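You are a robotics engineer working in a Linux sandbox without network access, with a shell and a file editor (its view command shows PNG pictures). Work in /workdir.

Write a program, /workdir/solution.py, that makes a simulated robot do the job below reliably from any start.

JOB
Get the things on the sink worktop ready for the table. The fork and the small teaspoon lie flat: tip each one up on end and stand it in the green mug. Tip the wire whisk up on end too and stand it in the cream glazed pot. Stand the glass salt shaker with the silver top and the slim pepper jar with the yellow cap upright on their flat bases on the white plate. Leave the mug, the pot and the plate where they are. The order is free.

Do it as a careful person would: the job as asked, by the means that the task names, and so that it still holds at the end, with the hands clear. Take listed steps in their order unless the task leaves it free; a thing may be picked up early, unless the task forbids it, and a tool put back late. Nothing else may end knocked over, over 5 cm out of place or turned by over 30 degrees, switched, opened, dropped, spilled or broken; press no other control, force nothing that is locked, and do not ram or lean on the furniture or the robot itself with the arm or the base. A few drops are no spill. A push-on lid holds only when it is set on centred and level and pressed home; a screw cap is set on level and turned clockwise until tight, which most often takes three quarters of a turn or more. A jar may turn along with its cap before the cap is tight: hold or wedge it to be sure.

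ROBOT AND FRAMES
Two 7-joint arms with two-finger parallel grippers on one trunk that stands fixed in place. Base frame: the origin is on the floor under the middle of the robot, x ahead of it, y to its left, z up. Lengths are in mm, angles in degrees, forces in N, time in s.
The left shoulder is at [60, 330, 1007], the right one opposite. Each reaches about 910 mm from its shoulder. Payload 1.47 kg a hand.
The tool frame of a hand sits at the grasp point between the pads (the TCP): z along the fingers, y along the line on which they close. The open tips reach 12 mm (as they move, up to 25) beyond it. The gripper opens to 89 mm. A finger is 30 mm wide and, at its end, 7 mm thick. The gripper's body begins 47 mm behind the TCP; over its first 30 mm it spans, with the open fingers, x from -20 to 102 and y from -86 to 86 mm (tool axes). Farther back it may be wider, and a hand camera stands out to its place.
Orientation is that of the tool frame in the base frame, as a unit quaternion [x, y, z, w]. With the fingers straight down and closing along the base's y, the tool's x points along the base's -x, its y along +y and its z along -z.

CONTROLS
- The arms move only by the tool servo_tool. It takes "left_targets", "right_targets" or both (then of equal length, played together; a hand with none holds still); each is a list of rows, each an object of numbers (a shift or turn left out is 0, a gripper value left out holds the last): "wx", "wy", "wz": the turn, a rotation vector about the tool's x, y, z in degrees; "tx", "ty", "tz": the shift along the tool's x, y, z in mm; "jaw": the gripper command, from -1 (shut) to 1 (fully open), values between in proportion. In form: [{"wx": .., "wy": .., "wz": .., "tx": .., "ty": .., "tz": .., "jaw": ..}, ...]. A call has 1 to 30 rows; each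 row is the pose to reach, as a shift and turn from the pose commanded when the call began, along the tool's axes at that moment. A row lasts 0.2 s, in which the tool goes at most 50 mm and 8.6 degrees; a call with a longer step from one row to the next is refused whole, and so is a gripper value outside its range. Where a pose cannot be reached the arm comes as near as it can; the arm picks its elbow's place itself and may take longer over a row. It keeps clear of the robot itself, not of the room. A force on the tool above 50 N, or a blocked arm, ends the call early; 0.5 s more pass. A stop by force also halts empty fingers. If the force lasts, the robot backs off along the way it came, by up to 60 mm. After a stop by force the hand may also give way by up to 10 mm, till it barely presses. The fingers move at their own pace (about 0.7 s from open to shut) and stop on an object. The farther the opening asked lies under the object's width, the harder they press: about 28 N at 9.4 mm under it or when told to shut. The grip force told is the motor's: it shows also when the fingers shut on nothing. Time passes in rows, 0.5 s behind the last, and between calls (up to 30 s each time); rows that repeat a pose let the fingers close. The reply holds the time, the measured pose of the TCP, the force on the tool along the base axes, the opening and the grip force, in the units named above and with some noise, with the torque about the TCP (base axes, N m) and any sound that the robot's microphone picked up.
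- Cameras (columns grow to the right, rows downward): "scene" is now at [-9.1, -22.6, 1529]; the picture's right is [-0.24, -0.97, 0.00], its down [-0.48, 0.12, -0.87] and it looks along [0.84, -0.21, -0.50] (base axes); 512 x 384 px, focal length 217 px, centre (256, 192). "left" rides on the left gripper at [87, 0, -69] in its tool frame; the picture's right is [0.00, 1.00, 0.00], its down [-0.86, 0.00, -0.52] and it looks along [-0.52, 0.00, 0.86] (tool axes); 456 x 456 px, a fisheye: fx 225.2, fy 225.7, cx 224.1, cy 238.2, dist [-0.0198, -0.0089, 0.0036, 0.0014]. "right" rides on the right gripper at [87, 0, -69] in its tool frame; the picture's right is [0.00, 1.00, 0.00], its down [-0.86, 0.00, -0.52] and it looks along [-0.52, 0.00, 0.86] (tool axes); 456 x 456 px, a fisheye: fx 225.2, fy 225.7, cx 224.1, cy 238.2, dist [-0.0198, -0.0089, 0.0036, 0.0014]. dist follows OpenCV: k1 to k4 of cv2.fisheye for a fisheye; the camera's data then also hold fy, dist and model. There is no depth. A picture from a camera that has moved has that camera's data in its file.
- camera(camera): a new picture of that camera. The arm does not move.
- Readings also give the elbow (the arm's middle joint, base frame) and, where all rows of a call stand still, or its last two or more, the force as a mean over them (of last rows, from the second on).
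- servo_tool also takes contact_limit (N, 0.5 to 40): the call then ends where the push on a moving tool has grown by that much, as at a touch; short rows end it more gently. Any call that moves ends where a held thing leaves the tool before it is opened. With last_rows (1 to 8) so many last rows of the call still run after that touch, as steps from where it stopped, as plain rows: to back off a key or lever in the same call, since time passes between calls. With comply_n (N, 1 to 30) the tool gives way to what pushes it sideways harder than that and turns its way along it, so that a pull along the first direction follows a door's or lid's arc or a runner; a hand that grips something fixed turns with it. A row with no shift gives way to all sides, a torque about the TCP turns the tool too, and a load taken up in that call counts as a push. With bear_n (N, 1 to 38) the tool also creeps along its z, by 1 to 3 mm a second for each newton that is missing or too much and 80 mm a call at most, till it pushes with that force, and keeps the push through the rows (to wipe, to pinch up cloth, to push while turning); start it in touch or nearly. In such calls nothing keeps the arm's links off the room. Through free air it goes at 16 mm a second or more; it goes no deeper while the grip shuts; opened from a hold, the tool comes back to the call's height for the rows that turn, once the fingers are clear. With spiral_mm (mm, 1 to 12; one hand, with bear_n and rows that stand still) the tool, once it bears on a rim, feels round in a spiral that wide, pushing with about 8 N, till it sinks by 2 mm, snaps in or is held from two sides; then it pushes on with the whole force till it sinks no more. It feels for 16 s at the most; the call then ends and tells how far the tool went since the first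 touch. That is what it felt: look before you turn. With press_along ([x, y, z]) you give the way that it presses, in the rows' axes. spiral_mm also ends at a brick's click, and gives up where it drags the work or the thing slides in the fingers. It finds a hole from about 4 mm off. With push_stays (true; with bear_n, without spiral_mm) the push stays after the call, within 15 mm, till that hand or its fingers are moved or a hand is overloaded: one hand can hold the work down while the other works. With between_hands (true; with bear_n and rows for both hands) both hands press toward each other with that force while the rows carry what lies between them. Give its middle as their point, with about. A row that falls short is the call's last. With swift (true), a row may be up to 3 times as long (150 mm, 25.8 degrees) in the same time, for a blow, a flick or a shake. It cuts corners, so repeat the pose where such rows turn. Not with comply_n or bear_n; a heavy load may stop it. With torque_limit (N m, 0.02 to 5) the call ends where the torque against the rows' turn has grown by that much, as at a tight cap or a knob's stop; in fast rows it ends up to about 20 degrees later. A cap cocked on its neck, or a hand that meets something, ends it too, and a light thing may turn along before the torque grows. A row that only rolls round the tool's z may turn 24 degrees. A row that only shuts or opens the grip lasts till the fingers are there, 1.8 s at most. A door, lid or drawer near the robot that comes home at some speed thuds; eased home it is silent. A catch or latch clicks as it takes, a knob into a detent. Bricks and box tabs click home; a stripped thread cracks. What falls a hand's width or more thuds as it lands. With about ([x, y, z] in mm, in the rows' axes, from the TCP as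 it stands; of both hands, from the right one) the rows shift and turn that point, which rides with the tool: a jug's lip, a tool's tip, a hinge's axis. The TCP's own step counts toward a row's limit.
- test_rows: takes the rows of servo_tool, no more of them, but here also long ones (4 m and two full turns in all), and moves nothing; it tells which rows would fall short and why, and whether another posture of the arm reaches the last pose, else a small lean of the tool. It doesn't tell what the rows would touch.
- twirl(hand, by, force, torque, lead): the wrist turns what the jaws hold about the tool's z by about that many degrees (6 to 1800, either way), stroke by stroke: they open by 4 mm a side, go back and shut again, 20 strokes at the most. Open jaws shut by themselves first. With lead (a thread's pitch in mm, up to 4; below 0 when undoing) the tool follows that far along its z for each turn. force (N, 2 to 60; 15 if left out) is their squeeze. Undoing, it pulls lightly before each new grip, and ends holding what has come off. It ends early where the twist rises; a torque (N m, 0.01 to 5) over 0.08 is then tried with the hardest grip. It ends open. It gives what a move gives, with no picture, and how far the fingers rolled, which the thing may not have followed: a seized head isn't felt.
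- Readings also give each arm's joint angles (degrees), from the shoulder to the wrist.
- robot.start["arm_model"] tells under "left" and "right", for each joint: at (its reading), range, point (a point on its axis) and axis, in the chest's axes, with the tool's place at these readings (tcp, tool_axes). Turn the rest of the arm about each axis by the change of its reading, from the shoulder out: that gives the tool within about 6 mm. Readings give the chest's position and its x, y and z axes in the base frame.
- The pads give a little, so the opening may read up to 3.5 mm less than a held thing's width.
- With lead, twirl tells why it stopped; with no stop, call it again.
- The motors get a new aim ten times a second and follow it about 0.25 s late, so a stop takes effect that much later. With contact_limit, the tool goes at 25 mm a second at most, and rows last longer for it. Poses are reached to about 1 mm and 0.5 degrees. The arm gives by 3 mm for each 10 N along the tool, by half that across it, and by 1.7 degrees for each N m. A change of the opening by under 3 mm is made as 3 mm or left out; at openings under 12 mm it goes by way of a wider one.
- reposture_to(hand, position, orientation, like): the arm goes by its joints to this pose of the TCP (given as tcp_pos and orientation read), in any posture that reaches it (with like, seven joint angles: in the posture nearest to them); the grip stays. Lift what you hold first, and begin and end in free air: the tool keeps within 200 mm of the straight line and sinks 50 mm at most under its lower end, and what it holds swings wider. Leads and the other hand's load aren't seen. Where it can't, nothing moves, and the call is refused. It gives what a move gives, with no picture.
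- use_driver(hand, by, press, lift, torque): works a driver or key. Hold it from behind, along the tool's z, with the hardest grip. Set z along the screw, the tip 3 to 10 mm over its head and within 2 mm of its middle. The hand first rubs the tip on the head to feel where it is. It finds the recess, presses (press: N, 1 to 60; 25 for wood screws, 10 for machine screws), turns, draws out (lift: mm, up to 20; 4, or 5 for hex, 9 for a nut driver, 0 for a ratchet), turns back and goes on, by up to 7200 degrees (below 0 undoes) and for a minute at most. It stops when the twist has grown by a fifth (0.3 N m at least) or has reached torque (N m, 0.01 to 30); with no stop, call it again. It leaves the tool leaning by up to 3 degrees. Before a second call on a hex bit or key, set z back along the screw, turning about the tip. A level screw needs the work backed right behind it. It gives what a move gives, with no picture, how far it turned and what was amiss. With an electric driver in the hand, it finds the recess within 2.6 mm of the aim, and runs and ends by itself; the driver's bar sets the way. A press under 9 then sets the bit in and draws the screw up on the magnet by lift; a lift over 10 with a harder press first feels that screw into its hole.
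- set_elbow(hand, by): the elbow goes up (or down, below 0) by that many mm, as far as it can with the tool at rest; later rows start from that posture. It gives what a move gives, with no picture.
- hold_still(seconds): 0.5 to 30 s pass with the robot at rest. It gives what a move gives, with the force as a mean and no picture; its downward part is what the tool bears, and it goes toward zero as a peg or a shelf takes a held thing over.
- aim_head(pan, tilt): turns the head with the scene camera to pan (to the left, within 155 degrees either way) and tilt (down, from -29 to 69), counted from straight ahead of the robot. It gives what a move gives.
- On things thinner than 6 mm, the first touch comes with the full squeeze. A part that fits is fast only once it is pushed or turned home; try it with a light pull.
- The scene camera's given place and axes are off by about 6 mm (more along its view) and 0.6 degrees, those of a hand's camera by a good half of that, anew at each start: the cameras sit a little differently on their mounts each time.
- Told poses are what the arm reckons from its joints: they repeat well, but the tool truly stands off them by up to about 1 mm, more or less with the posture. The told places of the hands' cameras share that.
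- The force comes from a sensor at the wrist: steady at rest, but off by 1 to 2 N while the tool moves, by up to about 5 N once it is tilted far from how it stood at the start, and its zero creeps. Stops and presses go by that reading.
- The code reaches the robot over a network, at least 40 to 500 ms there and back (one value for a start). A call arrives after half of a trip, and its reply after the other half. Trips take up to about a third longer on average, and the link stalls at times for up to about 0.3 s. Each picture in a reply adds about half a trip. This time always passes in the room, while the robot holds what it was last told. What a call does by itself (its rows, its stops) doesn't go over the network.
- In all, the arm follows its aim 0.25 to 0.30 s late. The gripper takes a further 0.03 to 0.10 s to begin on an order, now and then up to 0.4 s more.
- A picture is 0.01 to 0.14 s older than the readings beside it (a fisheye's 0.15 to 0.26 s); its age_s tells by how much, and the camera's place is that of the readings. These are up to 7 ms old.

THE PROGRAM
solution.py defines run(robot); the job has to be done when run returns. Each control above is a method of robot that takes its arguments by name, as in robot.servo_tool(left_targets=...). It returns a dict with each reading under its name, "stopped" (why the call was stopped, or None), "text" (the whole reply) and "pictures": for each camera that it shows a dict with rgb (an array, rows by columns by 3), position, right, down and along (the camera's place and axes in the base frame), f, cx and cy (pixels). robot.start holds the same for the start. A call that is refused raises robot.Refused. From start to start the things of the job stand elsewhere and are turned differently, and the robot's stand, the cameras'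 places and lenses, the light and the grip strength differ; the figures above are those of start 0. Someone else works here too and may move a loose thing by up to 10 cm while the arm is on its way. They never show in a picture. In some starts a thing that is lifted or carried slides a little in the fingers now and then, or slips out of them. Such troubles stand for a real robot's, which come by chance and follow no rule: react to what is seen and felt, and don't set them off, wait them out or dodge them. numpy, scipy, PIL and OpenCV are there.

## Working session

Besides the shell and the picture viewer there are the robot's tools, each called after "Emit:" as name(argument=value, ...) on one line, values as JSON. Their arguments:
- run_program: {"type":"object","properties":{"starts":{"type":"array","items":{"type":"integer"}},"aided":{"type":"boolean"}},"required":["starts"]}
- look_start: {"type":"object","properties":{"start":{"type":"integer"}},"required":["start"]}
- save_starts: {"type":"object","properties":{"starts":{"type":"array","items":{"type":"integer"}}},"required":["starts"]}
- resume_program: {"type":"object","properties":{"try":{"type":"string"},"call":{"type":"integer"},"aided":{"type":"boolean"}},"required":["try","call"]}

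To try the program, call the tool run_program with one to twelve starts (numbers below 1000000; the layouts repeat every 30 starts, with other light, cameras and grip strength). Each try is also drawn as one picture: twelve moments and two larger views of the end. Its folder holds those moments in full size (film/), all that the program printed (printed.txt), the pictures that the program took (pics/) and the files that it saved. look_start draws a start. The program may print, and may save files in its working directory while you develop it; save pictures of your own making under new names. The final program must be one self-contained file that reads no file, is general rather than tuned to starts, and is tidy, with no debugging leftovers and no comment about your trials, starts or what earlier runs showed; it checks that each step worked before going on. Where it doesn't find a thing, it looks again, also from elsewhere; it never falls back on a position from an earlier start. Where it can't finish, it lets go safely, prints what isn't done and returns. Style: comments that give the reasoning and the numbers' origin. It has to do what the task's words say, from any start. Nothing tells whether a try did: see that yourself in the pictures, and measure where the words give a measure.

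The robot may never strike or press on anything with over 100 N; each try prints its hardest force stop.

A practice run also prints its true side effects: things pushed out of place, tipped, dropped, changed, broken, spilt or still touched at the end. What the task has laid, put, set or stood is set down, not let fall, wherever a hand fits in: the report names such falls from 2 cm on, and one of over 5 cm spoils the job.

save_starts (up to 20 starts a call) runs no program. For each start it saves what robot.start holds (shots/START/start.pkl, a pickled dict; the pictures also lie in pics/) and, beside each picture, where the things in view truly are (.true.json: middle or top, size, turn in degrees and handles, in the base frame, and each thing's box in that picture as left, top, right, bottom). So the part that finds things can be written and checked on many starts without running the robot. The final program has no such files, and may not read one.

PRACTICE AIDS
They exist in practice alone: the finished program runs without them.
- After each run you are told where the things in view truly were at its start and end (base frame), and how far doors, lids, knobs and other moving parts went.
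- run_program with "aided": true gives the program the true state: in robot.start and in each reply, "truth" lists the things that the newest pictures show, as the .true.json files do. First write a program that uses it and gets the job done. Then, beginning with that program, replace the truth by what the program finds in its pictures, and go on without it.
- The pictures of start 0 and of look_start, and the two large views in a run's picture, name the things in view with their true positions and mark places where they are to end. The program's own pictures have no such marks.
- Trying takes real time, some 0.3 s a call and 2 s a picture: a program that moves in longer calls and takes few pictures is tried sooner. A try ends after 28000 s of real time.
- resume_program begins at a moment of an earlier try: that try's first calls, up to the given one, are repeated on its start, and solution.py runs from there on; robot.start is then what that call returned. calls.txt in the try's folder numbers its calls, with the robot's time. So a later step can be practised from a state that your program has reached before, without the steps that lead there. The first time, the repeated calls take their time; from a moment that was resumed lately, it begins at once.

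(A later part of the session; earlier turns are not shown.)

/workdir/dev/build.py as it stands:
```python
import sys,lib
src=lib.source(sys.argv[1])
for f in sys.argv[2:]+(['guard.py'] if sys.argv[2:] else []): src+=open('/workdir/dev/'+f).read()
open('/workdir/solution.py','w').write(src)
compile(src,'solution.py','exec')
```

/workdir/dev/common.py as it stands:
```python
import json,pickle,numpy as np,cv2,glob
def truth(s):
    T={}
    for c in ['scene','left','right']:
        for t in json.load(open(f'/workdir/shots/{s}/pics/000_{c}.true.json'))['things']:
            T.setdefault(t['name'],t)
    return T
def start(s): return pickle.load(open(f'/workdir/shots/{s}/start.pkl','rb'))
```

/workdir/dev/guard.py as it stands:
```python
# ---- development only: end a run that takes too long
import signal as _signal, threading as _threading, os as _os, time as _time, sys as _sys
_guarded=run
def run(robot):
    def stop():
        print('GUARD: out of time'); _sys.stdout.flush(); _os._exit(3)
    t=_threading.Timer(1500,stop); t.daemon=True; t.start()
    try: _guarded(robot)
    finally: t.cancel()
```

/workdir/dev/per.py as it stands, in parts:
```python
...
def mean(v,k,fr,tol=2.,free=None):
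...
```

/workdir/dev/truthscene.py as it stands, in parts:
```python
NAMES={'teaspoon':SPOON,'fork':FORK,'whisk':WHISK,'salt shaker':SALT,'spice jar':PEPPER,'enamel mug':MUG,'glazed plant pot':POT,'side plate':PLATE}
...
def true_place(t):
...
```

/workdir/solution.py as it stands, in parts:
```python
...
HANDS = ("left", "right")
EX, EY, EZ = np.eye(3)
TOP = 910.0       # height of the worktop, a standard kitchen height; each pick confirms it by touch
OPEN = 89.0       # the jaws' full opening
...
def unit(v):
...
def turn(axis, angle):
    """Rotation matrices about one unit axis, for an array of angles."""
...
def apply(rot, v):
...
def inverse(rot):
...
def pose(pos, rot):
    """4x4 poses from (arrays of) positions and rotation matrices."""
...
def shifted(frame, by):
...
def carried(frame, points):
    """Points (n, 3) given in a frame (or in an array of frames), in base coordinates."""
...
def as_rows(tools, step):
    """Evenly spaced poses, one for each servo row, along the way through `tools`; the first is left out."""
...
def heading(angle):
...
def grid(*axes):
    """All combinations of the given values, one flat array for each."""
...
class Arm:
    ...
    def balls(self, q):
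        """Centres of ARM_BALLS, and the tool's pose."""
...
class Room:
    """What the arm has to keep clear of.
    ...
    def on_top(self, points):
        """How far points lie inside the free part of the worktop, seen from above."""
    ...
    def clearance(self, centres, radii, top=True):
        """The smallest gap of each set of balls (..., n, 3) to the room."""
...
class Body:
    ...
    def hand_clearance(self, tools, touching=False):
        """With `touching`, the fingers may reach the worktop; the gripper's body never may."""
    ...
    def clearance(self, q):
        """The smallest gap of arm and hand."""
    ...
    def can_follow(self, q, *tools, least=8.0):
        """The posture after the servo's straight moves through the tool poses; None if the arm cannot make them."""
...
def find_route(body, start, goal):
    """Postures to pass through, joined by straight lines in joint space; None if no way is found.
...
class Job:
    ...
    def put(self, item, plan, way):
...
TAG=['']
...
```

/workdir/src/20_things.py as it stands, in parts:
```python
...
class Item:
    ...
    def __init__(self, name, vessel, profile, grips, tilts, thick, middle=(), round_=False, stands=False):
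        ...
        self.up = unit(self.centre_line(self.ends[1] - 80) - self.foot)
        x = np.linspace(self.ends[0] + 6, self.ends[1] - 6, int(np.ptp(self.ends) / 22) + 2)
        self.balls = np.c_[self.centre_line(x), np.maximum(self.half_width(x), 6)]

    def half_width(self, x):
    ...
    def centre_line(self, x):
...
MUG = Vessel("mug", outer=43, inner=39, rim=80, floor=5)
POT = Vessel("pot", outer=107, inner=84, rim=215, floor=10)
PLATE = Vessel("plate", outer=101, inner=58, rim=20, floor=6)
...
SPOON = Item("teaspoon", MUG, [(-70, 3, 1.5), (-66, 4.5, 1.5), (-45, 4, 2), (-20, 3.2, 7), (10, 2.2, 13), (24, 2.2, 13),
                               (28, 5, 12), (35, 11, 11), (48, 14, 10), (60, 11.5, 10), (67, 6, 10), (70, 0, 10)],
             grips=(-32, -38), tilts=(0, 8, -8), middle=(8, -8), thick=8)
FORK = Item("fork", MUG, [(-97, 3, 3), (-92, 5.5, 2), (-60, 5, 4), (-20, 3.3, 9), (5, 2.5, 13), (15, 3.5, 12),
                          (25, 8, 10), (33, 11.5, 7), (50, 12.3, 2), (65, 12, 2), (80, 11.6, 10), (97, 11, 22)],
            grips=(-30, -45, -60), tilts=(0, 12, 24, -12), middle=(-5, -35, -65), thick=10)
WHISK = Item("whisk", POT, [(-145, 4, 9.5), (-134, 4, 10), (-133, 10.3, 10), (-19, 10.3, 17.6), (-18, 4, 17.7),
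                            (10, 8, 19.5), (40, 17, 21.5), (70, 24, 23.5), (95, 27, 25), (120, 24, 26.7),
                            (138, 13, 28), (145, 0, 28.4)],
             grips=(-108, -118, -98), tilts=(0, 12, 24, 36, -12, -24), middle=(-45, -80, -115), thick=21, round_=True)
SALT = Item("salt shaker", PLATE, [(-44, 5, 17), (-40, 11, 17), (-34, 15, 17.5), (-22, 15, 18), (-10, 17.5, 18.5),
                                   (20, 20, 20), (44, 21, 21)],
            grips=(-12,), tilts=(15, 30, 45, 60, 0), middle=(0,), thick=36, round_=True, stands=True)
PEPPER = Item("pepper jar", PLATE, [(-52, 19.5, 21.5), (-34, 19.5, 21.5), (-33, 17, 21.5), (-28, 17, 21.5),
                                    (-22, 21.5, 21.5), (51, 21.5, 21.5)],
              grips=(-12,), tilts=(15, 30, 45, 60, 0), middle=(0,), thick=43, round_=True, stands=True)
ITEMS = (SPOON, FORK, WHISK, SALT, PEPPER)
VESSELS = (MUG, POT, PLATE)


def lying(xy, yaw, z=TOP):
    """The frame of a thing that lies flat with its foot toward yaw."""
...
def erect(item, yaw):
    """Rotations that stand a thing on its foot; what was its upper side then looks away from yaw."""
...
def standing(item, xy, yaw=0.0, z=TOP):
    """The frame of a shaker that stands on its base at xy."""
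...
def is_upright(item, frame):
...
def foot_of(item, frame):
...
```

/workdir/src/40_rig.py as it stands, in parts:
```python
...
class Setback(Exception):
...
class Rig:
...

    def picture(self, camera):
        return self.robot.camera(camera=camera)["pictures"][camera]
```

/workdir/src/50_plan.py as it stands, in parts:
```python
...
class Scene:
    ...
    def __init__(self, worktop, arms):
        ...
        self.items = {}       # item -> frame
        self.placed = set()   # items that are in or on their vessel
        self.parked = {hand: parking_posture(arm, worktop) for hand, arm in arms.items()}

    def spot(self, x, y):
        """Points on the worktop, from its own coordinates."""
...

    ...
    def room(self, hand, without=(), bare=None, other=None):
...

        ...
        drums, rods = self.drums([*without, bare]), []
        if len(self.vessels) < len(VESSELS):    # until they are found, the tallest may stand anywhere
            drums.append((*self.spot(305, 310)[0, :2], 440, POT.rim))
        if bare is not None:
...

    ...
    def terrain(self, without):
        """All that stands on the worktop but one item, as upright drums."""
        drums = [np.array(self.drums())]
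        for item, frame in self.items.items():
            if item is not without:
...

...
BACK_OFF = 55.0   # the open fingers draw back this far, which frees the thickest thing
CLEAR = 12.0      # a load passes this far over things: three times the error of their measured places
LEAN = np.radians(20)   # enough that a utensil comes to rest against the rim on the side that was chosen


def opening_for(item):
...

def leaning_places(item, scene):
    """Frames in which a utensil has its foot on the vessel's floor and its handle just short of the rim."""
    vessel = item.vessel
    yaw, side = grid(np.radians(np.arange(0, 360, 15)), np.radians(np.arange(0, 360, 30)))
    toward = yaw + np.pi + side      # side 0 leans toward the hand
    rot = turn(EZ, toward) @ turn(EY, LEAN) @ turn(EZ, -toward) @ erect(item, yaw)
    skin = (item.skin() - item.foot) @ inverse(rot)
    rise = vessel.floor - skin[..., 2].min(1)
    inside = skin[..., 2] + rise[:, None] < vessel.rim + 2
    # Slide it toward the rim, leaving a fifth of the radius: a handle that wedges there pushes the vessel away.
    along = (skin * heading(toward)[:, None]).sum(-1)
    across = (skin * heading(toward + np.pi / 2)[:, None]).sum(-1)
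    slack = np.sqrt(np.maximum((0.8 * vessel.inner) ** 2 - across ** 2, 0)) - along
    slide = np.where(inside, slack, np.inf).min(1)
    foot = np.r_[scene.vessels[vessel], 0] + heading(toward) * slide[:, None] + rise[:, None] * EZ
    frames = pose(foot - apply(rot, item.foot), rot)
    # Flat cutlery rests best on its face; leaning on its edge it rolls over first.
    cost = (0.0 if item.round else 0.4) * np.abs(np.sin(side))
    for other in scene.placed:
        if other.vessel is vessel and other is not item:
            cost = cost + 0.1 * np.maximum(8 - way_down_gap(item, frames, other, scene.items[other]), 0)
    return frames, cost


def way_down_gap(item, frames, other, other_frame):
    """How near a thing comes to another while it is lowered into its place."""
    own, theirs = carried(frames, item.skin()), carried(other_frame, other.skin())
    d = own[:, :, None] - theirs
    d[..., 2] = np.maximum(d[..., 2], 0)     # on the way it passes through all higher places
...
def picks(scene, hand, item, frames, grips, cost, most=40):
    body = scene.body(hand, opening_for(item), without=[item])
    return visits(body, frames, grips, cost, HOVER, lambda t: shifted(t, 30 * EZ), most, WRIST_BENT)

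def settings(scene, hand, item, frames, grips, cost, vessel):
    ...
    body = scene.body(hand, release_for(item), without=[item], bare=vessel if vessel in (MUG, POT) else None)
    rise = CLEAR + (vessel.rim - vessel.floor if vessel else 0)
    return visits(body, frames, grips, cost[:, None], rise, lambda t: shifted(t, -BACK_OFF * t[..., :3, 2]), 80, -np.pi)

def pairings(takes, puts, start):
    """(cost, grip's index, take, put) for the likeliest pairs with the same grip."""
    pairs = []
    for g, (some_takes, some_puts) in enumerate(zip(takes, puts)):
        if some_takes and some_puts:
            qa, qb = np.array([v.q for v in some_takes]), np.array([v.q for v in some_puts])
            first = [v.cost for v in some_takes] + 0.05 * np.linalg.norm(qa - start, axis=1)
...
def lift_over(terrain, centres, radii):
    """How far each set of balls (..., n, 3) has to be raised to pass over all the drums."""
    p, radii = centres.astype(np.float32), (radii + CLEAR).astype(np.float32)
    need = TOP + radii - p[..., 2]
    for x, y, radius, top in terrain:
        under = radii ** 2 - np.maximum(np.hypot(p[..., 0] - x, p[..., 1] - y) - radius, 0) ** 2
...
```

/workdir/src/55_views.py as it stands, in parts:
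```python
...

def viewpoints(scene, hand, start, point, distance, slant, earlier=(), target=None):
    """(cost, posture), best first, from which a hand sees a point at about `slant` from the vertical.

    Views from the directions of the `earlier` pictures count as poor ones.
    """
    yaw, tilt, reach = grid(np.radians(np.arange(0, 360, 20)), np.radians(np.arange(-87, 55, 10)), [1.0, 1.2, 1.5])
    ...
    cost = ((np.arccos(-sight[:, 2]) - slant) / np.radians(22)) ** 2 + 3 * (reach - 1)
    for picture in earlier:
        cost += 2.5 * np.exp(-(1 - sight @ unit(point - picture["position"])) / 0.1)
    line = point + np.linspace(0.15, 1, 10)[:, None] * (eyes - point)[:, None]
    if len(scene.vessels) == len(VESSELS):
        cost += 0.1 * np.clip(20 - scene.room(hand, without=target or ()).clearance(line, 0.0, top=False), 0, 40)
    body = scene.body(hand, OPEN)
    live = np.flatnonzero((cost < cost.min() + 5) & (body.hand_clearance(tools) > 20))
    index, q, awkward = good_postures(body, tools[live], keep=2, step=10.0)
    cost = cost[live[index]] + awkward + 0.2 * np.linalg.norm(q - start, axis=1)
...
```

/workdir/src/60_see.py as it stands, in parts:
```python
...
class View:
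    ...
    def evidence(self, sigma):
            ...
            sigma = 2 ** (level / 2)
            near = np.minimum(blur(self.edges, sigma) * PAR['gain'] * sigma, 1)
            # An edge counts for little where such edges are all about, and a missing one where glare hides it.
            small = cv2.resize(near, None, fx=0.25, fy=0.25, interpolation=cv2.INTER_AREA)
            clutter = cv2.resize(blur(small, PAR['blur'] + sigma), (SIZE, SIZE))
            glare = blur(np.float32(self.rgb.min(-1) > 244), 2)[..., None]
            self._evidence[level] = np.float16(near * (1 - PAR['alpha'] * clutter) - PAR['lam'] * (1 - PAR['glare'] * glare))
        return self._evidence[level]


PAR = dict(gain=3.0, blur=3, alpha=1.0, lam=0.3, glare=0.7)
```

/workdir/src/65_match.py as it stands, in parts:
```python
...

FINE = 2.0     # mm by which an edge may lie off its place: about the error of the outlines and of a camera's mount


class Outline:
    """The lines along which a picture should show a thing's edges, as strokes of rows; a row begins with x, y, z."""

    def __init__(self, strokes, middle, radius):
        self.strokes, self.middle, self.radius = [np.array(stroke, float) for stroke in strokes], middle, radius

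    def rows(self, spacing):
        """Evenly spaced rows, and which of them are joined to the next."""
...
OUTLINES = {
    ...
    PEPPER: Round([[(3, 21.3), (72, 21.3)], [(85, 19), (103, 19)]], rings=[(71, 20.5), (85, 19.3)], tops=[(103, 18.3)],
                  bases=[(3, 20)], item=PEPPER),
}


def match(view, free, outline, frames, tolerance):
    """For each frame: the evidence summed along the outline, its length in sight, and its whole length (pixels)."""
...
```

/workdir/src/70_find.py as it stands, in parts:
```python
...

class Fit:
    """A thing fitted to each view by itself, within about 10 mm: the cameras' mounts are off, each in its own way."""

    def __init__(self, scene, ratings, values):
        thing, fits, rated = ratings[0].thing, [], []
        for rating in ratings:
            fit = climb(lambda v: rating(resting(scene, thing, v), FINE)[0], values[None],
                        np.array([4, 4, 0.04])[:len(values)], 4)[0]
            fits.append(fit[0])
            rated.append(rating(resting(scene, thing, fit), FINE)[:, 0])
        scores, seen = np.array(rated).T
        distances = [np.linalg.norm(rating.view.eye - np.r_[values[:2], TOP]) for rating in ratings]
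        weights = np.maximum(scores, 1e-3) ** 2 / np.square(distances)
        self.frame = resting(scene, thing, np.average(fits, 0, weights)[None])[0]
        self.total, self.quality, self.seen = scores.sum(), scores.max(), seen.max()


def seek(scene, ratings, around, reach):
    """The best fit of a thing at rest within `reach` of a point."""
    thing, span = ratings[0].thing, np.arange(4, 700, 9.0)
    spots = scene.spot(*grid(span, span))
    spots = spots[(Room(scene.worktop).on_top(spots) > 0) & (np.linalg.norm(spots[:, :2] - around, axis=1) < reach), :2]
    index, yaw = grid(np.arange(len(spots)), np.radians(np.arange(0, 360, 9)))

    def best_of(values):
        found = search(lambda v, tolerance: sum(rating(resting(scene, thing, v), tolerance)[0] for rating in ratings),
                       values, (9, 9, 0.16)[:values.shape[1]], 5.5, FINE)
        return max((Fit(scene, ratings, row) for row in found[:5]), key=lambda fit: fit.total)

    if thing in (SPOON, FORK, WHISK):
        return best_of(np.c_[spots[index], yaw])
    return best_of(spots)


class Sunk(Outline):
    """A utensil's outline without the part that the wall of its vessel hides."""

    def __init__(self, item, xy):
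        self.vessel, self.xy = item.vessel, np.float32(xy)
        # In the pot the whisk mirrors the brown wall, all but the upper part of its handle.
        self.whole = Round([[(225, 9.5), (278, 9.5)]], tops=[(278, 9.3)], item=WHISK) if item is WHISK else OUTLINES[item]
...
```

```bash
cd /workdir; mkdir -p old; cp -r src old/src_v1; python3 - <<'EOF'
import re
def sub(path, a, b, count=1):
    s=open(path).read()
    assert a in s, (path, a)
    open(path,'w').write(s.replace(a,b,count))

# ---- things
sub('src/20_things.py', '''        x = np.linspace(self.ends[0] + 6, self.ends[1] - 6, int(np.ptp(self.ends) / 22) + 2)
''','''        inset = np.maximum(self.half_width(self.ends), 6)
        x = np.linspace(self.ends[0] + inset[0], self.ends[1] - inset[1], int(np.ptp(self.ends) / 22) + 2)
''')
sub('src/20_things.py', '''VESSELS = (MUG, POT, PLATE)
''','''VESSELS = (MUG, POT, PLATE)
BY_SIZE = (POT, MUG, PLATE, PEPPER, WHISK, SALT, FORK, SPOON)
''')

# ---- rig
sub('src/40_rig.py', '''    def picture(self, camera):
        return self.robot.camera(camera=camera)["pictures"][camera]
''','''    def view(self, camera, picture=None):
        """The given picture or a new one, for which the arm first rests: a hand's is a quarter of a second old."""
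        if picture is None:
            self.rest()
            picture = self.robot.camera(camera=camera)["pictures"][camera]
        return View(picture, self.tool(camera), self.width(camera)) if camera in HANDS else View(picture)
''')

# ---- see
sub('src/60_see.py', '''            near = np.minimum(blur(self.edges, sigma) * PAR['gain'] * sigma, 1)
''','''            near = np.minimum(blur(self.edges, sigma) * 3 * sigma, 1)     # a blurred line peaks at 0.4 / sigma
''')
sub('src/60_see.py', "blur(small, PAR['blur'] + sigma)", "blur(small, 3 + sigma)")
sub('src/60_see.py', '''np.float16(near * (1 - PAR['alpha'] * clutter) - PAR['lam'] * (1 - PAR['glare'] * glare))
        return self._evidence[level]


PAR = dict(gain=3.0, blur=3, alpha=1.0, lam=0.3, glare=0.7)
''','''np.float16(near * (1 - clutter) - 0.3 * (1 - 0.7 * glare))
        return self._evidence[level]
''')

# ---- match
sub('src/65_match.py', '''FINE = 2.0     # mm by which an edge may lie off its place: about the error of the outlines and of a camera's mount


class Outline:
    """The lines along which a picture should show a thing's edges, as strokes of rows; a row begins with x, y, z."""

''','''class Outline:
    """The lines along which a picture should show a thing's edges, as strokes of rows; a row begins with x, y, z."""

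    fine = 2.0     # mm by which an edge may lie off its place: about the error of the outlines and of a camera's mount
    sure = 0.13    # a mean evidence that chance does not reach: it stays under 0.1, and a true fit has 0.15 to 0.6

''')
sub('src/65_match.py', '''                  bases=[(3, 20)], item=PEPPER),
}
''','''                  bases=[(3, 20)], item=PEPPER),
}
# The pot's edges are rounded and faint; in return, so long an outline hardly fits by chance.
OUTLINES[POT].fine, OUTLINES[POT].sure = 4.0, 0.09
''')

# ---- views
sub('src/55_views.py', '''def viewpoints(scene, hand, start, point, distance, slant, earlier=(), target=None):
    """(cost, posture), best first, from which a hand sees a point at about `slant` from the vertical.

    Views from the directions of the `earlier` pictures count as poor ones.
    """''','''def viewpoints(scene, hand, start, point, distance, slant, shunned, target):
    """(cost, posture), best first, from which a hand sees a point at about `slant` from the vertical.

    Views from the directions of the `shunned` points count as poor ones. Only the things in `target` may be in the way.
    """''')
sub('src/55_views.py', '''    for picture in earlier:
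        cost += 2.5 * np.exp(-(1 - sight @ unit(point - picture["position"])) / 0.1)
    line = point + np.linspace(0.15, 1, 10)[:, None] * (eyes - point)[:, None]
    if len(scene.vessels) == len(VESSELS):
        cost += 0.1 * np.clip(20 - scene.room(hand, without=target or ()).clearance(line, 0.0, top=False), 0, 40)
    body = scene.body(hand, OPEN)
    live = np.flatnonzero((cost < cost.min() + 5) & (body.hand_clearance(tools) > 20))
''','''    for eye in shunned:
        cost += 2.5 * np.exp(-(1 - sight @ unit(point - eye)) / 0.1)
    line = point + np.linspace(0.15, 1, 10)[:, None] * (eyes - point)[:, None]
    if POT in scene.vessels:
        cost += 0.1 * np.clip(20 - scene.room(hand, without=target).clearance(line, 0.0, top=False), 0, 40)
    body = scene.body(hand, OPEN)
    # The hand stays higher than a shaker, in case that one is not where it is believed to be.
    lowest = (carried(tools, body.hand[:, :3])[..., 2] - body.hand[:, 3]).min(1)
    cost += 100 * ((lowest < TOP + 115) | (body.hand_clearance(tools) < 20))
    live = np.flatnonzero(cost < min(cost.min() + 6, 100))
''')

# ---- plan
sub('src/50_plan.py', '''        self.placed = set()   # items that are in or on their vessel
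''','''        self.placed = set()   # items that are in or on their vessel
        self.sightings = dict.fromkeys(BY_SIZE, 0)     # views that agree on a thing's place; with 0 it is a guess
''')
sub('src/50_plan.py', '''    def spot(self, x, y):''','''    def frame_of(self, thing):
        return lying(self.vessels[thing], 0.0) if thing in self.vessels else self.items.get(thing)

    def note(self, thing, frame, sightings):
        self.sightings[thing] = sightings
        if thing in VESSELS:
            self.vessels[thing] = frame[:2, 3]
        else:
            self.items[thing] = frame

    def spot(self, x, y):''')
sub('src/50_plan.py', '''        if len(self.vessels) < len(VESSELS):    # until they are found, the tallest may stand anywhere
''','''        if POT not in self.vessels:    # until it is found, the tallest thing may stand anywhere
''')
sub('src/50_plan.py', '''        drums = [np.array(self.drums())]
''','''        drums = [np.array(self.drums()) + [0, 0, 0, RIM_CLEAR - CLEAR]]
''')
sub('src/50_plan.py', '''CLEAR = 12.0      # a load passes this far over things: three times the error of their measured places
''','''CLEAR = 12.0      # a load passes this far over things: three times the error of their measured places
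RIM_CLEAR = 22.0  # and this far over a rim, so that it may slide by 10 mm without dragging the vessel along
LOW = 8.0         # its height over the bare worktop, from which a shaker that slips out stays on its feet
''')
sub('src/50_plan.py', '''    p, radii = centres.astype(np.float32), (radii + CLEAR).astype(np.float32)
    need = TOP + radii - p[..., 2]
''','''    p, need = centres.astype(np.float32), np.float32(TOP + LOW + radii - centres[..., 2])
    radii = np.float32(radii + CLEAR)
''')
sub('src/50_plan.py', '''    rise = CLEAR + (vessel.rim - vessel.floor if vessel else 0)
''','''    rise = RIM_CLEAR + vessel.rim - vessel.floor if vessel else CLEAR
''')
sub('src/50_plan.py', '''    body = scene.body(hand, opening_for(item), without=[item])
    return visits(''','''    on_plate = scene.ground(frames[:, :2, 3]).max() > TOP
    body = scene.body(hand, opening_for(item), without=[item], bare=PLATE if on_plate else None)
    return visits(''')
EOF
cat > /tmp/find_tail.py <<'EOF'
EOF
python3 - <<'EOF'
p='/workdir/src/70_find.py'
s=open(p).read()
a=s.index('class Fit:'); b=s.index('class Sunk(')
new='''class Fit:
    """A thing fitted to each view by itself, within about 10 mm: the cameras' mounts are off, each in its own way."""

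    def __init__(self, scene, ratings, values):
        thing, fits, rated = ratings[0].thing, [], []
        fine = OUTLINES[thing].fine
        for rating in ratings:
            fit = climb(lambda v: rating(resting(scene, thing, v), fine)[0], values[None],
                        np.array([4, 4, 0.04])[:len(values)], 4)[0]
            fits.append(fit[0])
            rated.append(rating(resting(scene, thing, fit), fine)[:, 0])
        scores, seen = np.array(rated).T
        distances = [np.linalg.norm(rating.view.eye - np.r_[values[:2], TOP]) for rating in ratings]
        self.values = np.average(fits, 0, np.maximum(scores, 1e-3) ** 2 / np.square(distances))
        self.frame = resting(scene, thing, self.values[None])[0]
        self.total, self.quality, self.seen = scores.sum(), scores.max(), seen.max()


def seek(scene, ratings, around=None):
    """The best fit of a thing at rest: anywhere, or as far `around` a point as someone may have moved it."""
    thing, span = ratings[0].thing, np.arange(4, 700, 9.0)
    spots = scene.spot(*grid(span, span))
    spots = spots[Room(scene.worktop).on_top(spots) > 0, :2]
    if around is not None:
        spots = spots[np.argsort(np.linalg.norm(spots - around, axis=1))[:700]]     # a circle of 135 mm
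    index, yaw = grid(np.arange(len(spots)), np.radians(np.arange(0, 360, 9)))

    def best_of(values):
        found = search(lambda v, tolerance: sum(rating(resting(scene, thing, v), tolerance)[0] for rating in ratings),
                       values, (9, 9, 0.16)[:values.shape[1]], 5.5, OUTLINES[thing].fine)
        return max((Fit(scene, ratings, row) for row in found[:5]), key=lambda fit: fit.total)

    if thing in (SPOON, FORK, WHISK):
        return best_of(np.c_[spots[index], yaw])
    fit = best_of(spots)
    # From one side a standing shaker also passes for a lying one, so that is asked only if it seems not to stand.
    if thing in ITEMS and fit.quality < OUTLINES[thing].sure:
        fit = max(fit, best_of(np.c_[spots[index], yaw]), key=lambda either: either.total)
    return fit


def stray(thing, a, b):
    """How far a thing's ends lie apart in two frames."""
    ends = np.zeros((1, 3)) if thing in VESSELS else thing.centre_line(thing.ends)
    return np.linalg.norm(carried(a, ends) - carried(b, ends), axis=1).max()


def update(scene, thing, views, closely, margin=0.03):
    """Brings a thing's place up to date. Unless it is looked at `closely`, it is only sought when it has plainly gone.

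    A small thing's outline also fits part of a large one, but not the other way round. So what
    the larger ones cover is left out. Another place has to fit better than the old one by `margin`.
    """
    known = {other: scene.frame_of(other) for other in BY_SIZE[:BY_SIZE.index(thing)] if scene.sightings[other]}
    ratings = [Rating(scene, thing, view, known) for view in views]
    old, count, sure = scene.frame_of(thing), scene.sightings[thing], OUTLINES[thing].sure
    if count == 0:
        fit = seek(scene, ratings)
        if fit.quality > sure:
            scene.note(thing, fit.frame, 1)
        return
    values = values_of(thing, old)
    stay = Fit(scene, ratings, values)
    gone = stay.seen > 0.7 and stay.quality < 0
    if not (closely or gone):
        return
    fit = seek(scene, ratings, values[:2])
    if fit.quality > sure and fit.total > stay.total + margin:
        scene.note(thing, fit.frame, count + 1 if stray(thing, fit.frame, old) < 15 else 1)
    elif stay.quality > sure / 2:     # at one given place, chance fits far worse than in a whole search
        scene.note(thing, resting(scene, thing, (0.35 * values + 0.65 * stay.values)[None])[0], count + 1)
    elif gone:
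        scene.sightings[thing] = 0


def observe(scene, views, closely=()):
    """Updates all that rests in the open."""
    for thing in BY_SIZE:
        if thing not in scene.placed or thing.stands:
            update(scene, thing, views, thing in closely)


'''
s=s[:a]+new+s[b:]
if not s.endswith('\n'): s+='\n'
open(p,'w').write(s)
EOF
cat > src/80_job.py <<'EOF'


# --------------------------------------------------------------------------- moving about and looking

class Scout:
    """Moves the empty hands, one at a time, and keeps the scene up to date."""

    def __init__(self, rig):
        self.rig = rig
        self.scene = Scene(self.worktop(), rig.arms)
        self.busy = None      # the hand that is away from its parking place
        self.eyes = {thing: [] for thing in BY_SIZE}     # from where each thing has been looked at
        self.unfound = set()

    def worktop(self):
        views = [self.rig.view(camera, picture) for camera, picture in self.rig.now["pictures"].items()]
        for pan in (0, -35, 35, None):
            frame, contrast = find_worktop(views)
            if contrast > 0.2:      # half of what its edges show in plain view
                return frame
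            if pan is not None:
                self.rig.robot.aim_head(pan=pan, tilt=40)
                views = [*views[-2:], self.rig.view("scene")]
        raise Setback("the worktop is not to be seen")

    def go(self, hand, goal, width=OPEN):
        """Takes one arm to a posture, with the other one parked."""
        if self.busy not in (None, hand):
            self.park(self.busy)
        self.busy = hand
        self.move(hand, goal, width)

    def move(self, hand, goal, width):
        rig = self.rig
        if rig.width(hand) > width + 5:
            rig.jaws(hand, width)
        body = self.scene.body(hand, rig.width(hand), other=rig.joints(other_hand(hand)))
        way = find_route(body, rig.joints(hand), goal)
        if way is None:
            raise Setback(f"no clear way for the {hand} arm")
        rig.travel(hand, body, way)
        if rig.width(hand) < width - 5:
            rig.jaws(hand, width)

    def park(self, hand):
        self.move(hand, self.scene.parked[hand], OPEN)
        self.busy = None

    def withdraw(self, hand):
        """Lifts the hand straight out from among the things, as far as the arm can."""
        body = self.scene.body(hand, self.rig.width(hand))
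        for rise in (1.5 * HOVER, HOVER, HOVER / 2, HOVER / 4):
            goal = shifted(self.rig.tool(hand), rise * EZ)
            if body.can_follow(self.rig.joints(hand), goal) is not None:
                self.rig.line(hand, goal)
                return

    def look(self, point, distance, shunned=(), target=()):
        """A view of a point from whichever hand sees it best; a slant keeps the steel's glare out of it."""
        choices = []
        for hand in HANDS:
            found = viewpoints(self.scene, hand, self.rig.joints(hand), point, distance, np.radians(33), shunned, target)
            choices += [(cost + 0.7 * (hand != self.busy), hand, q) for cost, q in found]
        for _, hand, q in sorted(choices, key=lambda choice: choice[0])[:4]:
            try:
                self.go(hand, q)
                return self.rig.view(hand)
            except Setback as setback:
                print(setback)
        raise Setback("no view is to be had")

    def survey(self):
        """Four views that cover the free part of the worktop, the left ones first."""
        scene = self.scene
        spots = scene.spot([150, 150, 460, 460], [160, 460, 460, 160])
        views = [self.look(spot, 360) for spot in spots[np.argsort(-spots[:, 1].round(-2), kind="stable")]]
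        scene.worktop = find_worktop(views, scene.worktop)[0]
        observe(scene, views)

    def confirm(self, thing):
        """Looks at a thing's believed place, from a new side each time, until two views agree."""
        scene, outline, misses = self.scene, OUTLINES[thing], 0
        for _ in range(5):
            if scene.frame_of(thing) is None or scene.sightings[thing] >= 2 or misses == 2:
                break
            middle = carried(scene.frame_of(thing), outline.middle[None])[0]
            view = self.look(middle, 170 + outline.radius, self.eyes[thing][-4:], [thing])
            self.eyes[thing].append(view.eye)
            observe(scene, [view], [thing])
            misses += scene.sightings[thing] == 0
        return scene.sightings[thing] >= 2

    def locate(self, thing):
        """Makes sure of a thing's place, if need be by going over the whole worktop from close by."""
        scene = self.scene
        spots = scene.spot(*grid([110, 310, 510], [110, 310, 510]))
        if scene.frame_of(thing) is not None:
            spots = spots[np.argsort(np.linalg.norm(spots - scene.frame_of(thing)[:3, 3], axis=1))]
        found = self.confirm(thing)
        for spot in spots:
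            if found:
                break
            view = self.look(spot, 270, self.eyes[thing][-10:])
            self.eyes[thing].append(view.eye)
            observe(scene, [view], [thing])
            found = scene.sightings[thing] > 0 and self.confirm(thing)
        self.unfound = self.unfound - {thing} if found else self.unfound | {thing}
        return found

    def sees_inside(self, item):
        """Looks into a utensil's vessel from two sides, and notes how it stands there if it does."""
        scene, vessel = self.scene, item.vessel
        point = np.r_[scene.vessels[vessel], vessel.rim]
        inside = [other for other in BY_SIZE if other in scene.placed and other.vessel is vessel]
        # A handle that points at the camera shows little of itself, and one that points away lies against the far wall.
        lean = unit(scene.items[item][:3, :3] @ item.up * [1, 1, 0])
        views = []
        for _ in range(2):
            shunned = [point + 300 * (1.5 * EZ + side * lean) for side in (1, -1)] + self.eyes[item][-3:]
            views.append(self.look(point, 260, shunned, [vessel, *inside]))
            self.eyes[item].append(views[-1].eye)
        observe(scene, views, [vessel])
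        known = {}
        for other in inside:
            frame, evidence = seek_inside(scene, other, views, known)
            if evidence > 0.11:      # chance reaches 0.1
                scene.items[other] = known[other] = frame
        return item in known


# --------------------------------------------------------------------------- the job

EMPTY = 1.2     # shut jaws read 0; a teaspoon that has rolled onto its edge still reads 2 mm
TRIES = 8       # for each thing


class Job:
    def __init__(self, rig):
        self.rig, self.scout = rig, Scout(rig)
        self.scene = self.scout.scene
        self.tries = dict.fromkeys(ITEMS, 0)

    def aim(self, item, plan):
        """Hovers over the thing and looks again; returns its frame and the way that carries it to over its place."""
        rig, scene, hand, visit = self.rig, self.scene, plan.hand, plan.take
        self.scout.go(hand, visit.q, opening_for(item))
        for width in (OPEN, 70.0):     # wide open, the fingers hide less
            if width > rig.width(hand) + 5 and scene.body(hand, width).hand_clearance(visit.above) > 5:
                rig.jaws(hand, width)
        vessel_was = scene.vessels[item.vessel]
        observe(scene, [rig.view(hand)], [item])
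        frame = scene.items[item]
        if is_upright(item, frame):
            frame = shifted(visit.frame, foot_of(item, frame) - foot_of(item, visit.frame))
        tool = frame @ plan.grip
        if scene.sightings[item] < 2 or visit.body.hand_clearance(tool, touching=True) < 0:
            raise Setback(f"the {item.name} is not where it was")
        if np.linalg.norm(scene.vessels[item.vessel] - vessel_was) > 25:
            raise Setback(f"the {item.vessel.name} is not where it was")
        q = visit.body.can_follow(rig.joints(hand), shifted(tool, HOVER * EZ), tool)
        carry = None if q is None else plan_carry(scene, item, plan.grip, frame, q, plan.put)
        if carry is None:
            raise Setback(f"the arm cannot carry the {item.name} from this posture")
        return frame, carry[1]

    def take(self, item, hand, tool):
        """Comes down round the thing and shuts the hand on it."""
        rig, scene = self.rig, self.scene
        rig.jaws(hand, opening_for(item))
        rig.line(hand, shifted(tool, HOVER * EZ))
        # A shaker topples under less force than can be felt, so the eye checks on it all the way down.
        for height in (50, 25, 0) if item.stands else (0 if item.round else 7,):
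            if rig.line(hand, shifted(tool, height * EZ), touch=6):
                raise Setback(f"the fingers met something over the {item.name}")
            if height == 7:     # a flat handle is pinched with the tips just off the worktop, which is found by touch
                rig.line(hand, shifted(tool, -4 * EZ), step=2, touch=4)
                rig.line(hand, shifted(rig.tool(hand), -0.7 * EZ))
            update(scene, item, [rig.view(hand)], True, margin=0.06)
            if scene.sightings[item] < 2:
                raise Setback(f"the {item.name} is not where it was")
        rig.jaws(hand, 0)
        if not max(EMPTY, (item.thick - 6) * item.round) < rig.width(hand) < item.thick + 5:
            rig.jaws(hand, opening_for(item))
            raise Setback(f"the fingers did not get the {item.name}")

    def carry(self, item, plan, way):
        """Takes the held thing along the way. Returns the poses passed, and by how much they were raised."""
        rig, hand = self.rig, plan.hand
        rows = as_rows([rig.tool(hand), *way], CARRY_STEP)
        feet = foot_of(item, rows @ np.linalg.inv(plan.grip))
        # A shaker that has slid down in the fingers would drag the plate along. Its neck is thinner, which
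        # shows in the opening; so near the plate the opening is read after every row.
        near = np.linalg.norm(feet[:, :2] - self.scene.vessels.get(PLATE, np.inf), axis=1) < PLATE.outer + 50
        held, raised, done = rig.width(hand), 0.0, 0
        for end in [*np.flatnonzero(near[:-1] & item.stands) + 1, len(rows)]:
            if rig.glide(hand, shifted(rows[done:end], raised * EZ), step=CARRY_STEP + 1):
                apart = np.linalg.norm(rows[done:end, :3, 3] - rig.tool(hand)[:3, 3], axis=1)
                return shifted(rows[:done + np.argmin(apart)], raised * EZ), None
            done = end
            if item.stands and not raised and abs(rig.width(hand) - held) > 1.2:
                raised = min(feet[:end, 2].max() - TOP, 35)     # 35 mm down, the fingers are at the cap's end
                rig.line(hand, shifted(rig.tool(hand), raised * EZ))
        return shifted(rows, raised * EZ), raised

    def lower(self, item, plan, raised):
        """Lowers the held thing into its place; False if it meets something on the way."""
        rig, hand, goal = self.rig, plan.hand, plan.put.tool
        by_touch = item.stands or plan.vessel is None
        stopped = rig.line(hand, shifted(goal, 10 * by_touch * EZ), touch=4)
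        if by_touch and not stopped:
            rig.line(hand, shifted(goal, -10 * EZ), step=2, touch=3)
        # A fork may come to rest on the spoon's neck, up to 35 mm over the floor, and slides in from there.
        return rig.tool(hand)[2, 3] - goal[2, 3] < (raised + 22 if by_touch else 40)

    def let_go(self, hand, item):
        """Lowers the held thing where it is until it rests, and opens."""
        tool = self.rig.tool(hand)
        self.rig.line(hand, shifted(tool, (TOP - tool[2, 3]) * EZ), touch=4)
        self.rig.jaws(hand, opening_for(item))

    def transfer(self, item, plan):
        """Carries out a plan. Whatever happens, the thing's new place is noted as a guess."""
        rig, scene, hand, visit = self.rig, self.scene, plan.hand, plan.put
        frame, way = self.aim(item, plan)
        try:
            self.take(item, hand, frame @ plan.grip)
        except Setback:
            scene.sightings[item] = min(scene.sightings[item], 1)
            self.scout.withdraw(hand)
            raise
        passed, raised = self.carry(item, plan, way)
        arrived = raised is not None and self.lower(item, plan, raised)
        if arrived and rig.width(hand) > EMPTY:
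            rig.jaws(hand, release_for(item))
            rig.line(hand, shifted(rig.tool(hand), visit.away[:3, 3] - visit.tool[:3, 3]), step=10)
            scene.note(item, visit.frame, 0)
            return
        if rig.width(hand) > EMPTY:
            print(f"the {item.name} met something and is taken back")
            rig.glide(hand, [*passed[::-1], shifted(frame @ plan.grip, (CLEAR + (raised or 0)) * EZ)], step=CARRY_STEP)
        if rig.width(hand) > EMPTY:
            self.let_go(hand, item)
        else:
            print(f"the {item.name} slipped out")
        frame = rig.tool(hand) @ np.linalg.inv(plan.grip)
        xy = carried(frame, item.balls[:, :3]).mean(0)[:2]
        scene.note(item, standing(item, xy) if item.stands else lying(xy, np.arctan2(frame[1, 0], frame[0, 0])), 0)
        self.scout.withdraw(hand)

    def check(self, item, plan):
        """Sees where a thing has ended up, and notes it as placed if it is."""
        scene, scout, vessel = self.scene, self.scout, item.vessel
        guess = scene.items[item]
        if item.stands or np.linalg.norm(guess[:2, 3] - scene.vessels[vessel]) > vessel.outer + 70:
            scout.locate(item)
            return
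        scene.placed.add(item)
        scene.note(item, plan.put.frame, 2)
        if scout.sees_inside(item) or scout.sees_inside(item):
            return
        scene.placed.discard(item)
        scene.note(item, lying(guess[:2, 3], 0.0), 0)
        if not scout.locate(item):
            print(f"the {item.name} is not to be made out in the {vessel.name}, but it lies nowhere else on the worktop")
            scene.placed.add(item)
            scene.note(item, plan.put.frame, 2)

    def take_stock(self):
        """Makes sure of every place that is in doubt, and of which shakers stand on the plate's flat middle."""
        scene = self.scene
        for thing in BY_SIZE:
            if thing not in self.scout.unfound:
                self.scout.locate(thing)
        for item in (SALT, PEPPER):
            scene.placed.discard(item)
            if scene.sightings[item] >= 2 and is_upright(item, scene.items[item]):
                # 42 mm out, the base's edge is 5 mm up the plate's slope, which tilts it by 2 degrees.
                if np.linalg.norm(foot_of(item, scene.items[item])[:2] - scene.vessels.get(PLATE, np.inf)) < 42:
                    scene.placed.add(item)

    def handle(self, item):
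        scene = self.scene
        scene.sightings[item.vessel] = min(scene.sightings[item.vessel], 1)     # it is looked at anew before each use
        for thing in (item.vessel, item):
            if not self.scout.locate(thing):
                self.tries[item] += TRIES // 2
                raise Setback(f"the {thing.name} is not to be seen")
        # After a failed try, chance has a say in the choice of the grip, so that the same try is not repeated.
        scene.whim = 0.5 * (self.tries[item] - 1)
        plan = plan_transfer(scene, item) or plan_relay(scene, item)
        if plan is None:
            self.tries[item] += 1
            raise Setback(f"there is no way to move the {item.name}")
        self.transfer(item, plan)
        self.check(item, plan)

    def do(self):
        for hand in HANDS[::-1]:
            self.scout.park(hand)
        self.scout.survey()
        self.take_stock()
        while left := [item for item in ITEMS if item not in self.scene.placed and self.tries[item] < TRIES]:
            item = min(left, key=lambda item: self.tries[item] // 2)     # after two tries the others come first
            self.tries[item] += 1
            try:
                self.handle(item)
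                self.take_stock()
            except Setback as setback:
                print(setback)

    def finish(self):
        """Leaves both hands empty and clear."""
        hand = self.scout.busy
        if hand is not None:
            if self.rig.now[hand + "_finger_force"] > 5:
                self.let_go(hand, PEPPER)
                self.scout.withdraw(hand)
            self.scout.park(hand)


def run(robot):
    job = None
    try:
        job = Job(Rig(robot))
        try:
            job.do()
        finally:
            job.finish()
    except (Setback, robot.Refused) as trouble:
        print(trouble)
    for item in ITEMS:
        if job is None or item not in job.scene.placed:
            print(f"Not done: the {item.name} does not stand {'on' if item.stands else 'in'} the {item.vessel.name}.")
EOF
python3 - <<'EOF'
def sub(path, a, b, count=1):
    s=open(path).read()
    assert a in s, (path, a)
    open(path,'w').write(s.replace(a,b,count))
P='/workdir/src/50_plan.py'
sub(P,'''        self.parked = {hand''','''        self.whim, self.chance = 0.0, np.random.default_rng(0)     # how much chance adds to the costs of grips
        self.parked = {hand''')
sub(P,'''    pairs = []
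    for hand in HANDS:
        takes = picks(scene, hand, item, spins_of(item, scene.items[item]), grips, grip_cost)
''','''    pairs, starts = [], spins_of(item, scene.items[item])
    for hand in HANDS:
        whim = scene.whim * scene.chance.random((len(starts), len(grips)))
        takes = picks(scene, hand, item, starts, grips, grip_cost + whim)
''')
a=open(P).read()
i=a.index('def leaning_places'); j=a.index('def way_down_gap')
a=a[:i]+'''def leaning_places(item, scene):
    """Frames in which a utensil has its foot on the vessel's floor and its handle just short of the rim."""
    vessel = item.vessel
    others = [other for other in scene.placed if other.vessel is vessel and other is not item]
    # A utensil that is there already crosses the middle, so the next one may go down beside it.
    yaw, side, aside = grid(np.radians(np.arange(0, 360, 15)), np.radians(np.arange(0, 360, 30)), [0, 14, -14] if others else [0])
    toward = yaw + np.pi + side      # side 0 leans toward the hand
    rot = turn(EZ, toward) @ turn(EY, LEAN) @ turn(EZ, -toward) @ erect(item, yaw)
    skin = (item.skin() - item.foot) @ inverse(rot)
    rise = vessel.floor - skin[..., 2].min(1)
    inside = skin[..., 2] + rise[:, None] < vessel.rim + 2
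    # Slide it toward the rim, leaving a fifth of the radius: a handle that wedges there pushes the vessel away.
    along = (skin * heading(toward)[:, None]).sum(-1)
    across = (skin * heading(toward + np.pi / 2)[:, None]).sum(-1) + aside[:, None]
    slack = np.sqrt(np.maximum((0.8 * vessel.inner) ** 2 - across ** 2, 0)) - along
    slide = np.where(inside, slack, np.inf).min(1)
    foot = heading(toward) * slide[:, None] + heading(toward + np.pi / 2) * aside[:, None] + rise[:, None] * EZ
    frames = pose(np.r_[scene.vessels[vessel], 0] + foot - apply(rot, item.foot), rot)
    # Flat cutlery rests best on its face; leaning on its edge it rolls over first.
    cost = (0.0 if item.round else 0.4) * np.abs(np.sin(side))
    cost += 0.3 * np.maximum(np.where(inside, np.hypot(along + slide[:, None], across), 0).max(1) - 0.8 * vessel.inner, 0)
    for other in others:
        cost += 0.12 * np.maximum(10 - way_down_gap(item, frames, other, scene.items[other]), 0)
    best = np.argsort(cost)[:300]
    return frames[best], cost[best]


'''+a[j:]
open(P,'w').write(a)
sub(P,'''    own, theirs = carried(frames, item.skin()), carried(other_frame, other.skin())
''','''    own, theirs = np.float32(carried(frames, item.skin())), np.float32(carried(other_frame, other.skin()))
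''')
EOF
cat > dev/logger.py <<'EOF'
# ---- development only: log pictures and decisions beside the truth
import pickle, time, sys
np.set_printoptions(precision=1, suppress=True, linewidth=200)
LOG=[]; TAG=['']; TRUTH={}; RIG=[None]
_view=Rig.view
def _camera(self,camera):
    r=self.robot.camera(camera=camera); p=dict(r['pictures'][camera]); p['truth']=r.get('truth') or []
    p['joints']={h:self.joints(h) for h in HANDS}; p['widths']={h:self.width(h) for h in HANDS}; p['tools']={h:self.tool(h) for h in HANDS}; p['camera']=camera; p['tag']=TAG[0]; p['clock']=self.now['clock']
    for t in p['truth']:
        if t['name'] in NAMES: TRUTH[NAMES[t['name']]]=t
    LOG.append(p); return p
def _logged_view(self,camera,picture=None):
    RIG[0]=self
    if picture is None:
        self.rest(); picture=_camera(self,camera)
        print('  [%d] %s %s t=%.0f'%(len(LOG)-1,camera,TAG[0],self.now['clock']))
    return _view(self,camera,picture)
Rig.view=_logged_view
FITS=[]
_Fit=Fit; _seek=seek
class Fit(_Fit):
    def __init__(self,*a): super().__init__(*a); FITS.append(self)
def seek(*a):
    n=len(FITS); f=_seek(*a); del FITS[n:]; FITS.append(f); f.sought=True; return f
def _err(thing,frame):
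    t=TRUTH.get(thing)
    if t is None or frame is None: return ''
    v=values_of(thing,frame); tr=true_place(t); tv=tr if thing in VESSELS else values_of(thing,tr)
    if len(v)!=len(tv): return 'WRONG POSE true tilt %s'%t['tilt']
    e=v-tv
    if len(e)==3: e[2]=np.degrees((e[2]+np.pi)%(2*np.pi)-np.pi)
    return 'err %s%s'%(e.round(),' BAD' if np.abs(e).max()>10 else '')
_update=update
def update(scene,thing,views,closely,margin=0.03):
    del FITS[:]; c=scene.sightings[thing]; _update(scene,thing,views,closely,margin)
    if closely or any(hasattr(f,'sought') for f in FITS):
        print('     %s%-11s %d->%d'%('*' if closely else ' ',thing.name,c,scene.sightings[thing]),' '.join('%s %.2f/%.1f'%('seek' if hasattr(f,'sought') else 'stay',f.quality,f.seen) for f in FITS),_err(thing,scene.frame_of(thing)))
_seek_inside=seek_inside
def seek_inside(scene,item,views,known):
    fr,q=_seek_inside(scene,item,views,known); t=TRUTH.get(item); c=carried(fr,OUTLINES[item].middle[None])[0]
    print('      inside',item.name,'%.2f'%q,t and ('err',(c-t['centre']).round(),'true rel',(t['centre']-np.r_[scene.vessels[item.vessel],TOP]).round(),'tilt',t['tilt']))
    return fr,q
def spy(item,plan,tag):
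    rig=RIG[0]; tool=rig.tool(plan.hand); planned=carried(np.linalg.inv(plan.grip),np.array([[0,0,item.profile[:,2].max()/(1 if item.round else 2)]]))[0]
    if not TRUTH: return print('  ~',tag,'w',rig.width(plan.hand))
    TAG[0]=tag+' '+item.name; TRUTH.pop(item,None); _camera(rig,plan.hand); t=TRUTH.get(item)
    print('  ~ [%d]'%(len(LOG)-1),tag,'w',rig.width(plan.hand),t and ('in-hand off',(tool[:3,:3].T@(t['centre']-tool[:3,3])-planned).round(1),'tilt',t['tilt'],t['foot_top_z']))
def wrap(cls,name,before=None,after=None):
    old=getattr(cls,name)
    def new(self,*a,**k):
        if before: before(self,*a)
        r=old(self,*a,**k)
        if after: after(self,r,*a)
        return r
    setattr(cls,name,new)
def tag(s): TAG[0]=s
wrap(Scout,'survey',lambda s:tag('survey'))
wrap(Scout,'confirm',lambda s,t:tag('close '+t.name),lambda s,r,t:tag('sweep '+t.name))
wrap(Scout,'sees_inside',lambda s,t:tag('check '+t.name))
wrap(Job,'aim',lambda s,i,p:(tag('hover '+i.name),print('==',i.name,p.hand,'RELAY' if p.vessel is None else '','try',s.tries[i],'at',s.scene.items[i][:3,3],'to',p.put.frame[:3,3],'up',(p.put.frame[:3,:3]@i.up)*100,'tool z',p.take.tool[:3,2]*100,p.put.tool[:3,2]*100)))
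wrap(Job,'take',lambda s,i,h,t:tag('before '+i.name))
wrap(Job,'carry',lambda s,i,p,w:print('  shut',s.rig.width(p.hand),'t',s.rig.now['clock']),lambda s,r,i,p,w:(print('  carried',len(r[0]),'rows, raised',r[1],'t',s.rig.now['clock']),spy(i,p,'above')))
wrap(Job,'lower',None,lambda s,r,i,p,x:print('  lowered',r,(s.rig.tool(p.hand)-p.put.tool)[:3,3].round(1),'w',s.rig.width(p.hand)))
_note=Rig._note
def _noted(self,reply):
    r=_note(self,reply)
    if r and 'as much as was asked' not in r: print('  STOP',r[:150])
    return r
Rig._note=_noted
_run=run
def run(robot):
    t=time.time()
    try:
        _run(robot)
        print('END clock',RIG[0].now['clock'],'real %.0f'%(time.time()-t),'cpu %.0f'%time.process_time())
    finally:
        for p in LOG: p['rgb']=np.asarray(p['rgb'],'u1')
        pickle.dump((dict(robot.start),LOG),open('log.pkl','wb'))
EOF
sed -i 's/Timer(1500/Timer(2400/' dev/guard.py
cd dev; python3 build.py 99 truthscene.py logger.py && python3 -m pyflakes ../solution.py 2>/dev/null | head; cat t_plan.py
```

```text
from common import *; import lib,time,sys; exec(lib.source('50')); exec(open('truthscene.py').read())
np.set_printoptions(precision=0,suppress=True,linewidth=170)
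class R0:
    def __init__(s,d): s.start=d
for s in map(int,sys.argv[1:]):
    d=start(s); rig=Rig(R0(d)); sc=true_scene(truth(s).values(),CORNER.get(s,[None])[0],rig.arms); out=[]
    for it in ITEMS:
      for n in range(3):
        t=time.time(); p=plan_transfer(sc,it) or plan_relay(sc,it)
        if p is None: out.append(it.name+' NONE'); del sc.items[it]; break
        c,tools=plan_carry(sc,it,p.grip,p.take.frame,p.take.posture,p.put)
        out.append('%s %s%s c%.1f n%d %.0fs'%(it.name[:2],p.hand[0],'' if p.vessel else ' RELAY',c,len(as_rows(tools,25)),time.time()-t))
        sc.items[it]=p.put.frame
        if p.vessel: sc.placed.add(it); break
    print(s,' | '.join(out),flush=True)
```

```bash
cd /workdir; python3 - <<'EOF'
p='/workdir/src/80_job.py'
s=open(p).read()
a='''        if item.stands or np.linalg.norm(guess[:2, 3] - scene.vessels[vessel]) > vessel.outer + 70:
'''
b='''        if item.stands or plan.vessel is None or np.linalg.norm(guess[:2, 3] - scene.vessels[vessel]) > vessel.outer + 70:
'''
assert a in s
open(p,'w').write(s.replace(a,b))
EOF
cd dev; python3 build.py 99 truthscene.py logger.py; (python3 t_plan.py 0 1 2 3 &  python3 t_plan.py 4 5 6 13; wait)
```

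```text
0 te r c1.3 n21 2s | fo r c1.2 n19 4s | wh r c2.7 n28 2s | sa r c1.9 n10 1s | pe r c1.0 n11 1s
4 te l c1.9 n27 2s | fo l c1.5 n21 3s | wh r c2.4 n29 1s | sa r c0.9 n11 4s | pe r c0.8 n10 2s
1 te l c2.6 n29 1s | fo l c1.8 n17 2s | wh r c3.0 n37 4s | sa r c1.7 n12 2s | pe r c1.0 n7 2s
5 te l c2.0 n32 2s | fo l c1.8 n20 2s | wh r c2.4 n25 2s | sa r c1.2 n14 2s | pe r c0.6 n7 2s
2 te r c2.6 n31 3s | fo l c1.2 n17 2s | wh r c2.1 n25 2s | sa r c1.0 n12 2s | pe r c0.6 n6 2s
6 te r c1.2 n17 2s | fo r c1.3 n19 4s | wh l c2.9 n30 2s | sa l c1.4 n15 2s | pe r c1.0 n9 1s
3 te l c1.1 n17 2s | fo r c1.6 n26 4s | wh l c2.6 n29 2s | sa r c1.0 n9 1s | pe r c1.2 n10 1s
13 te l c2.1 n18 1s | fo l c1.7 n18 1s | wh l RELAY c0.3 n12 2s | wh r c3.2 n28 2s | sa r c1.0 n14 2s | pe r c0.8 n12 2s
```

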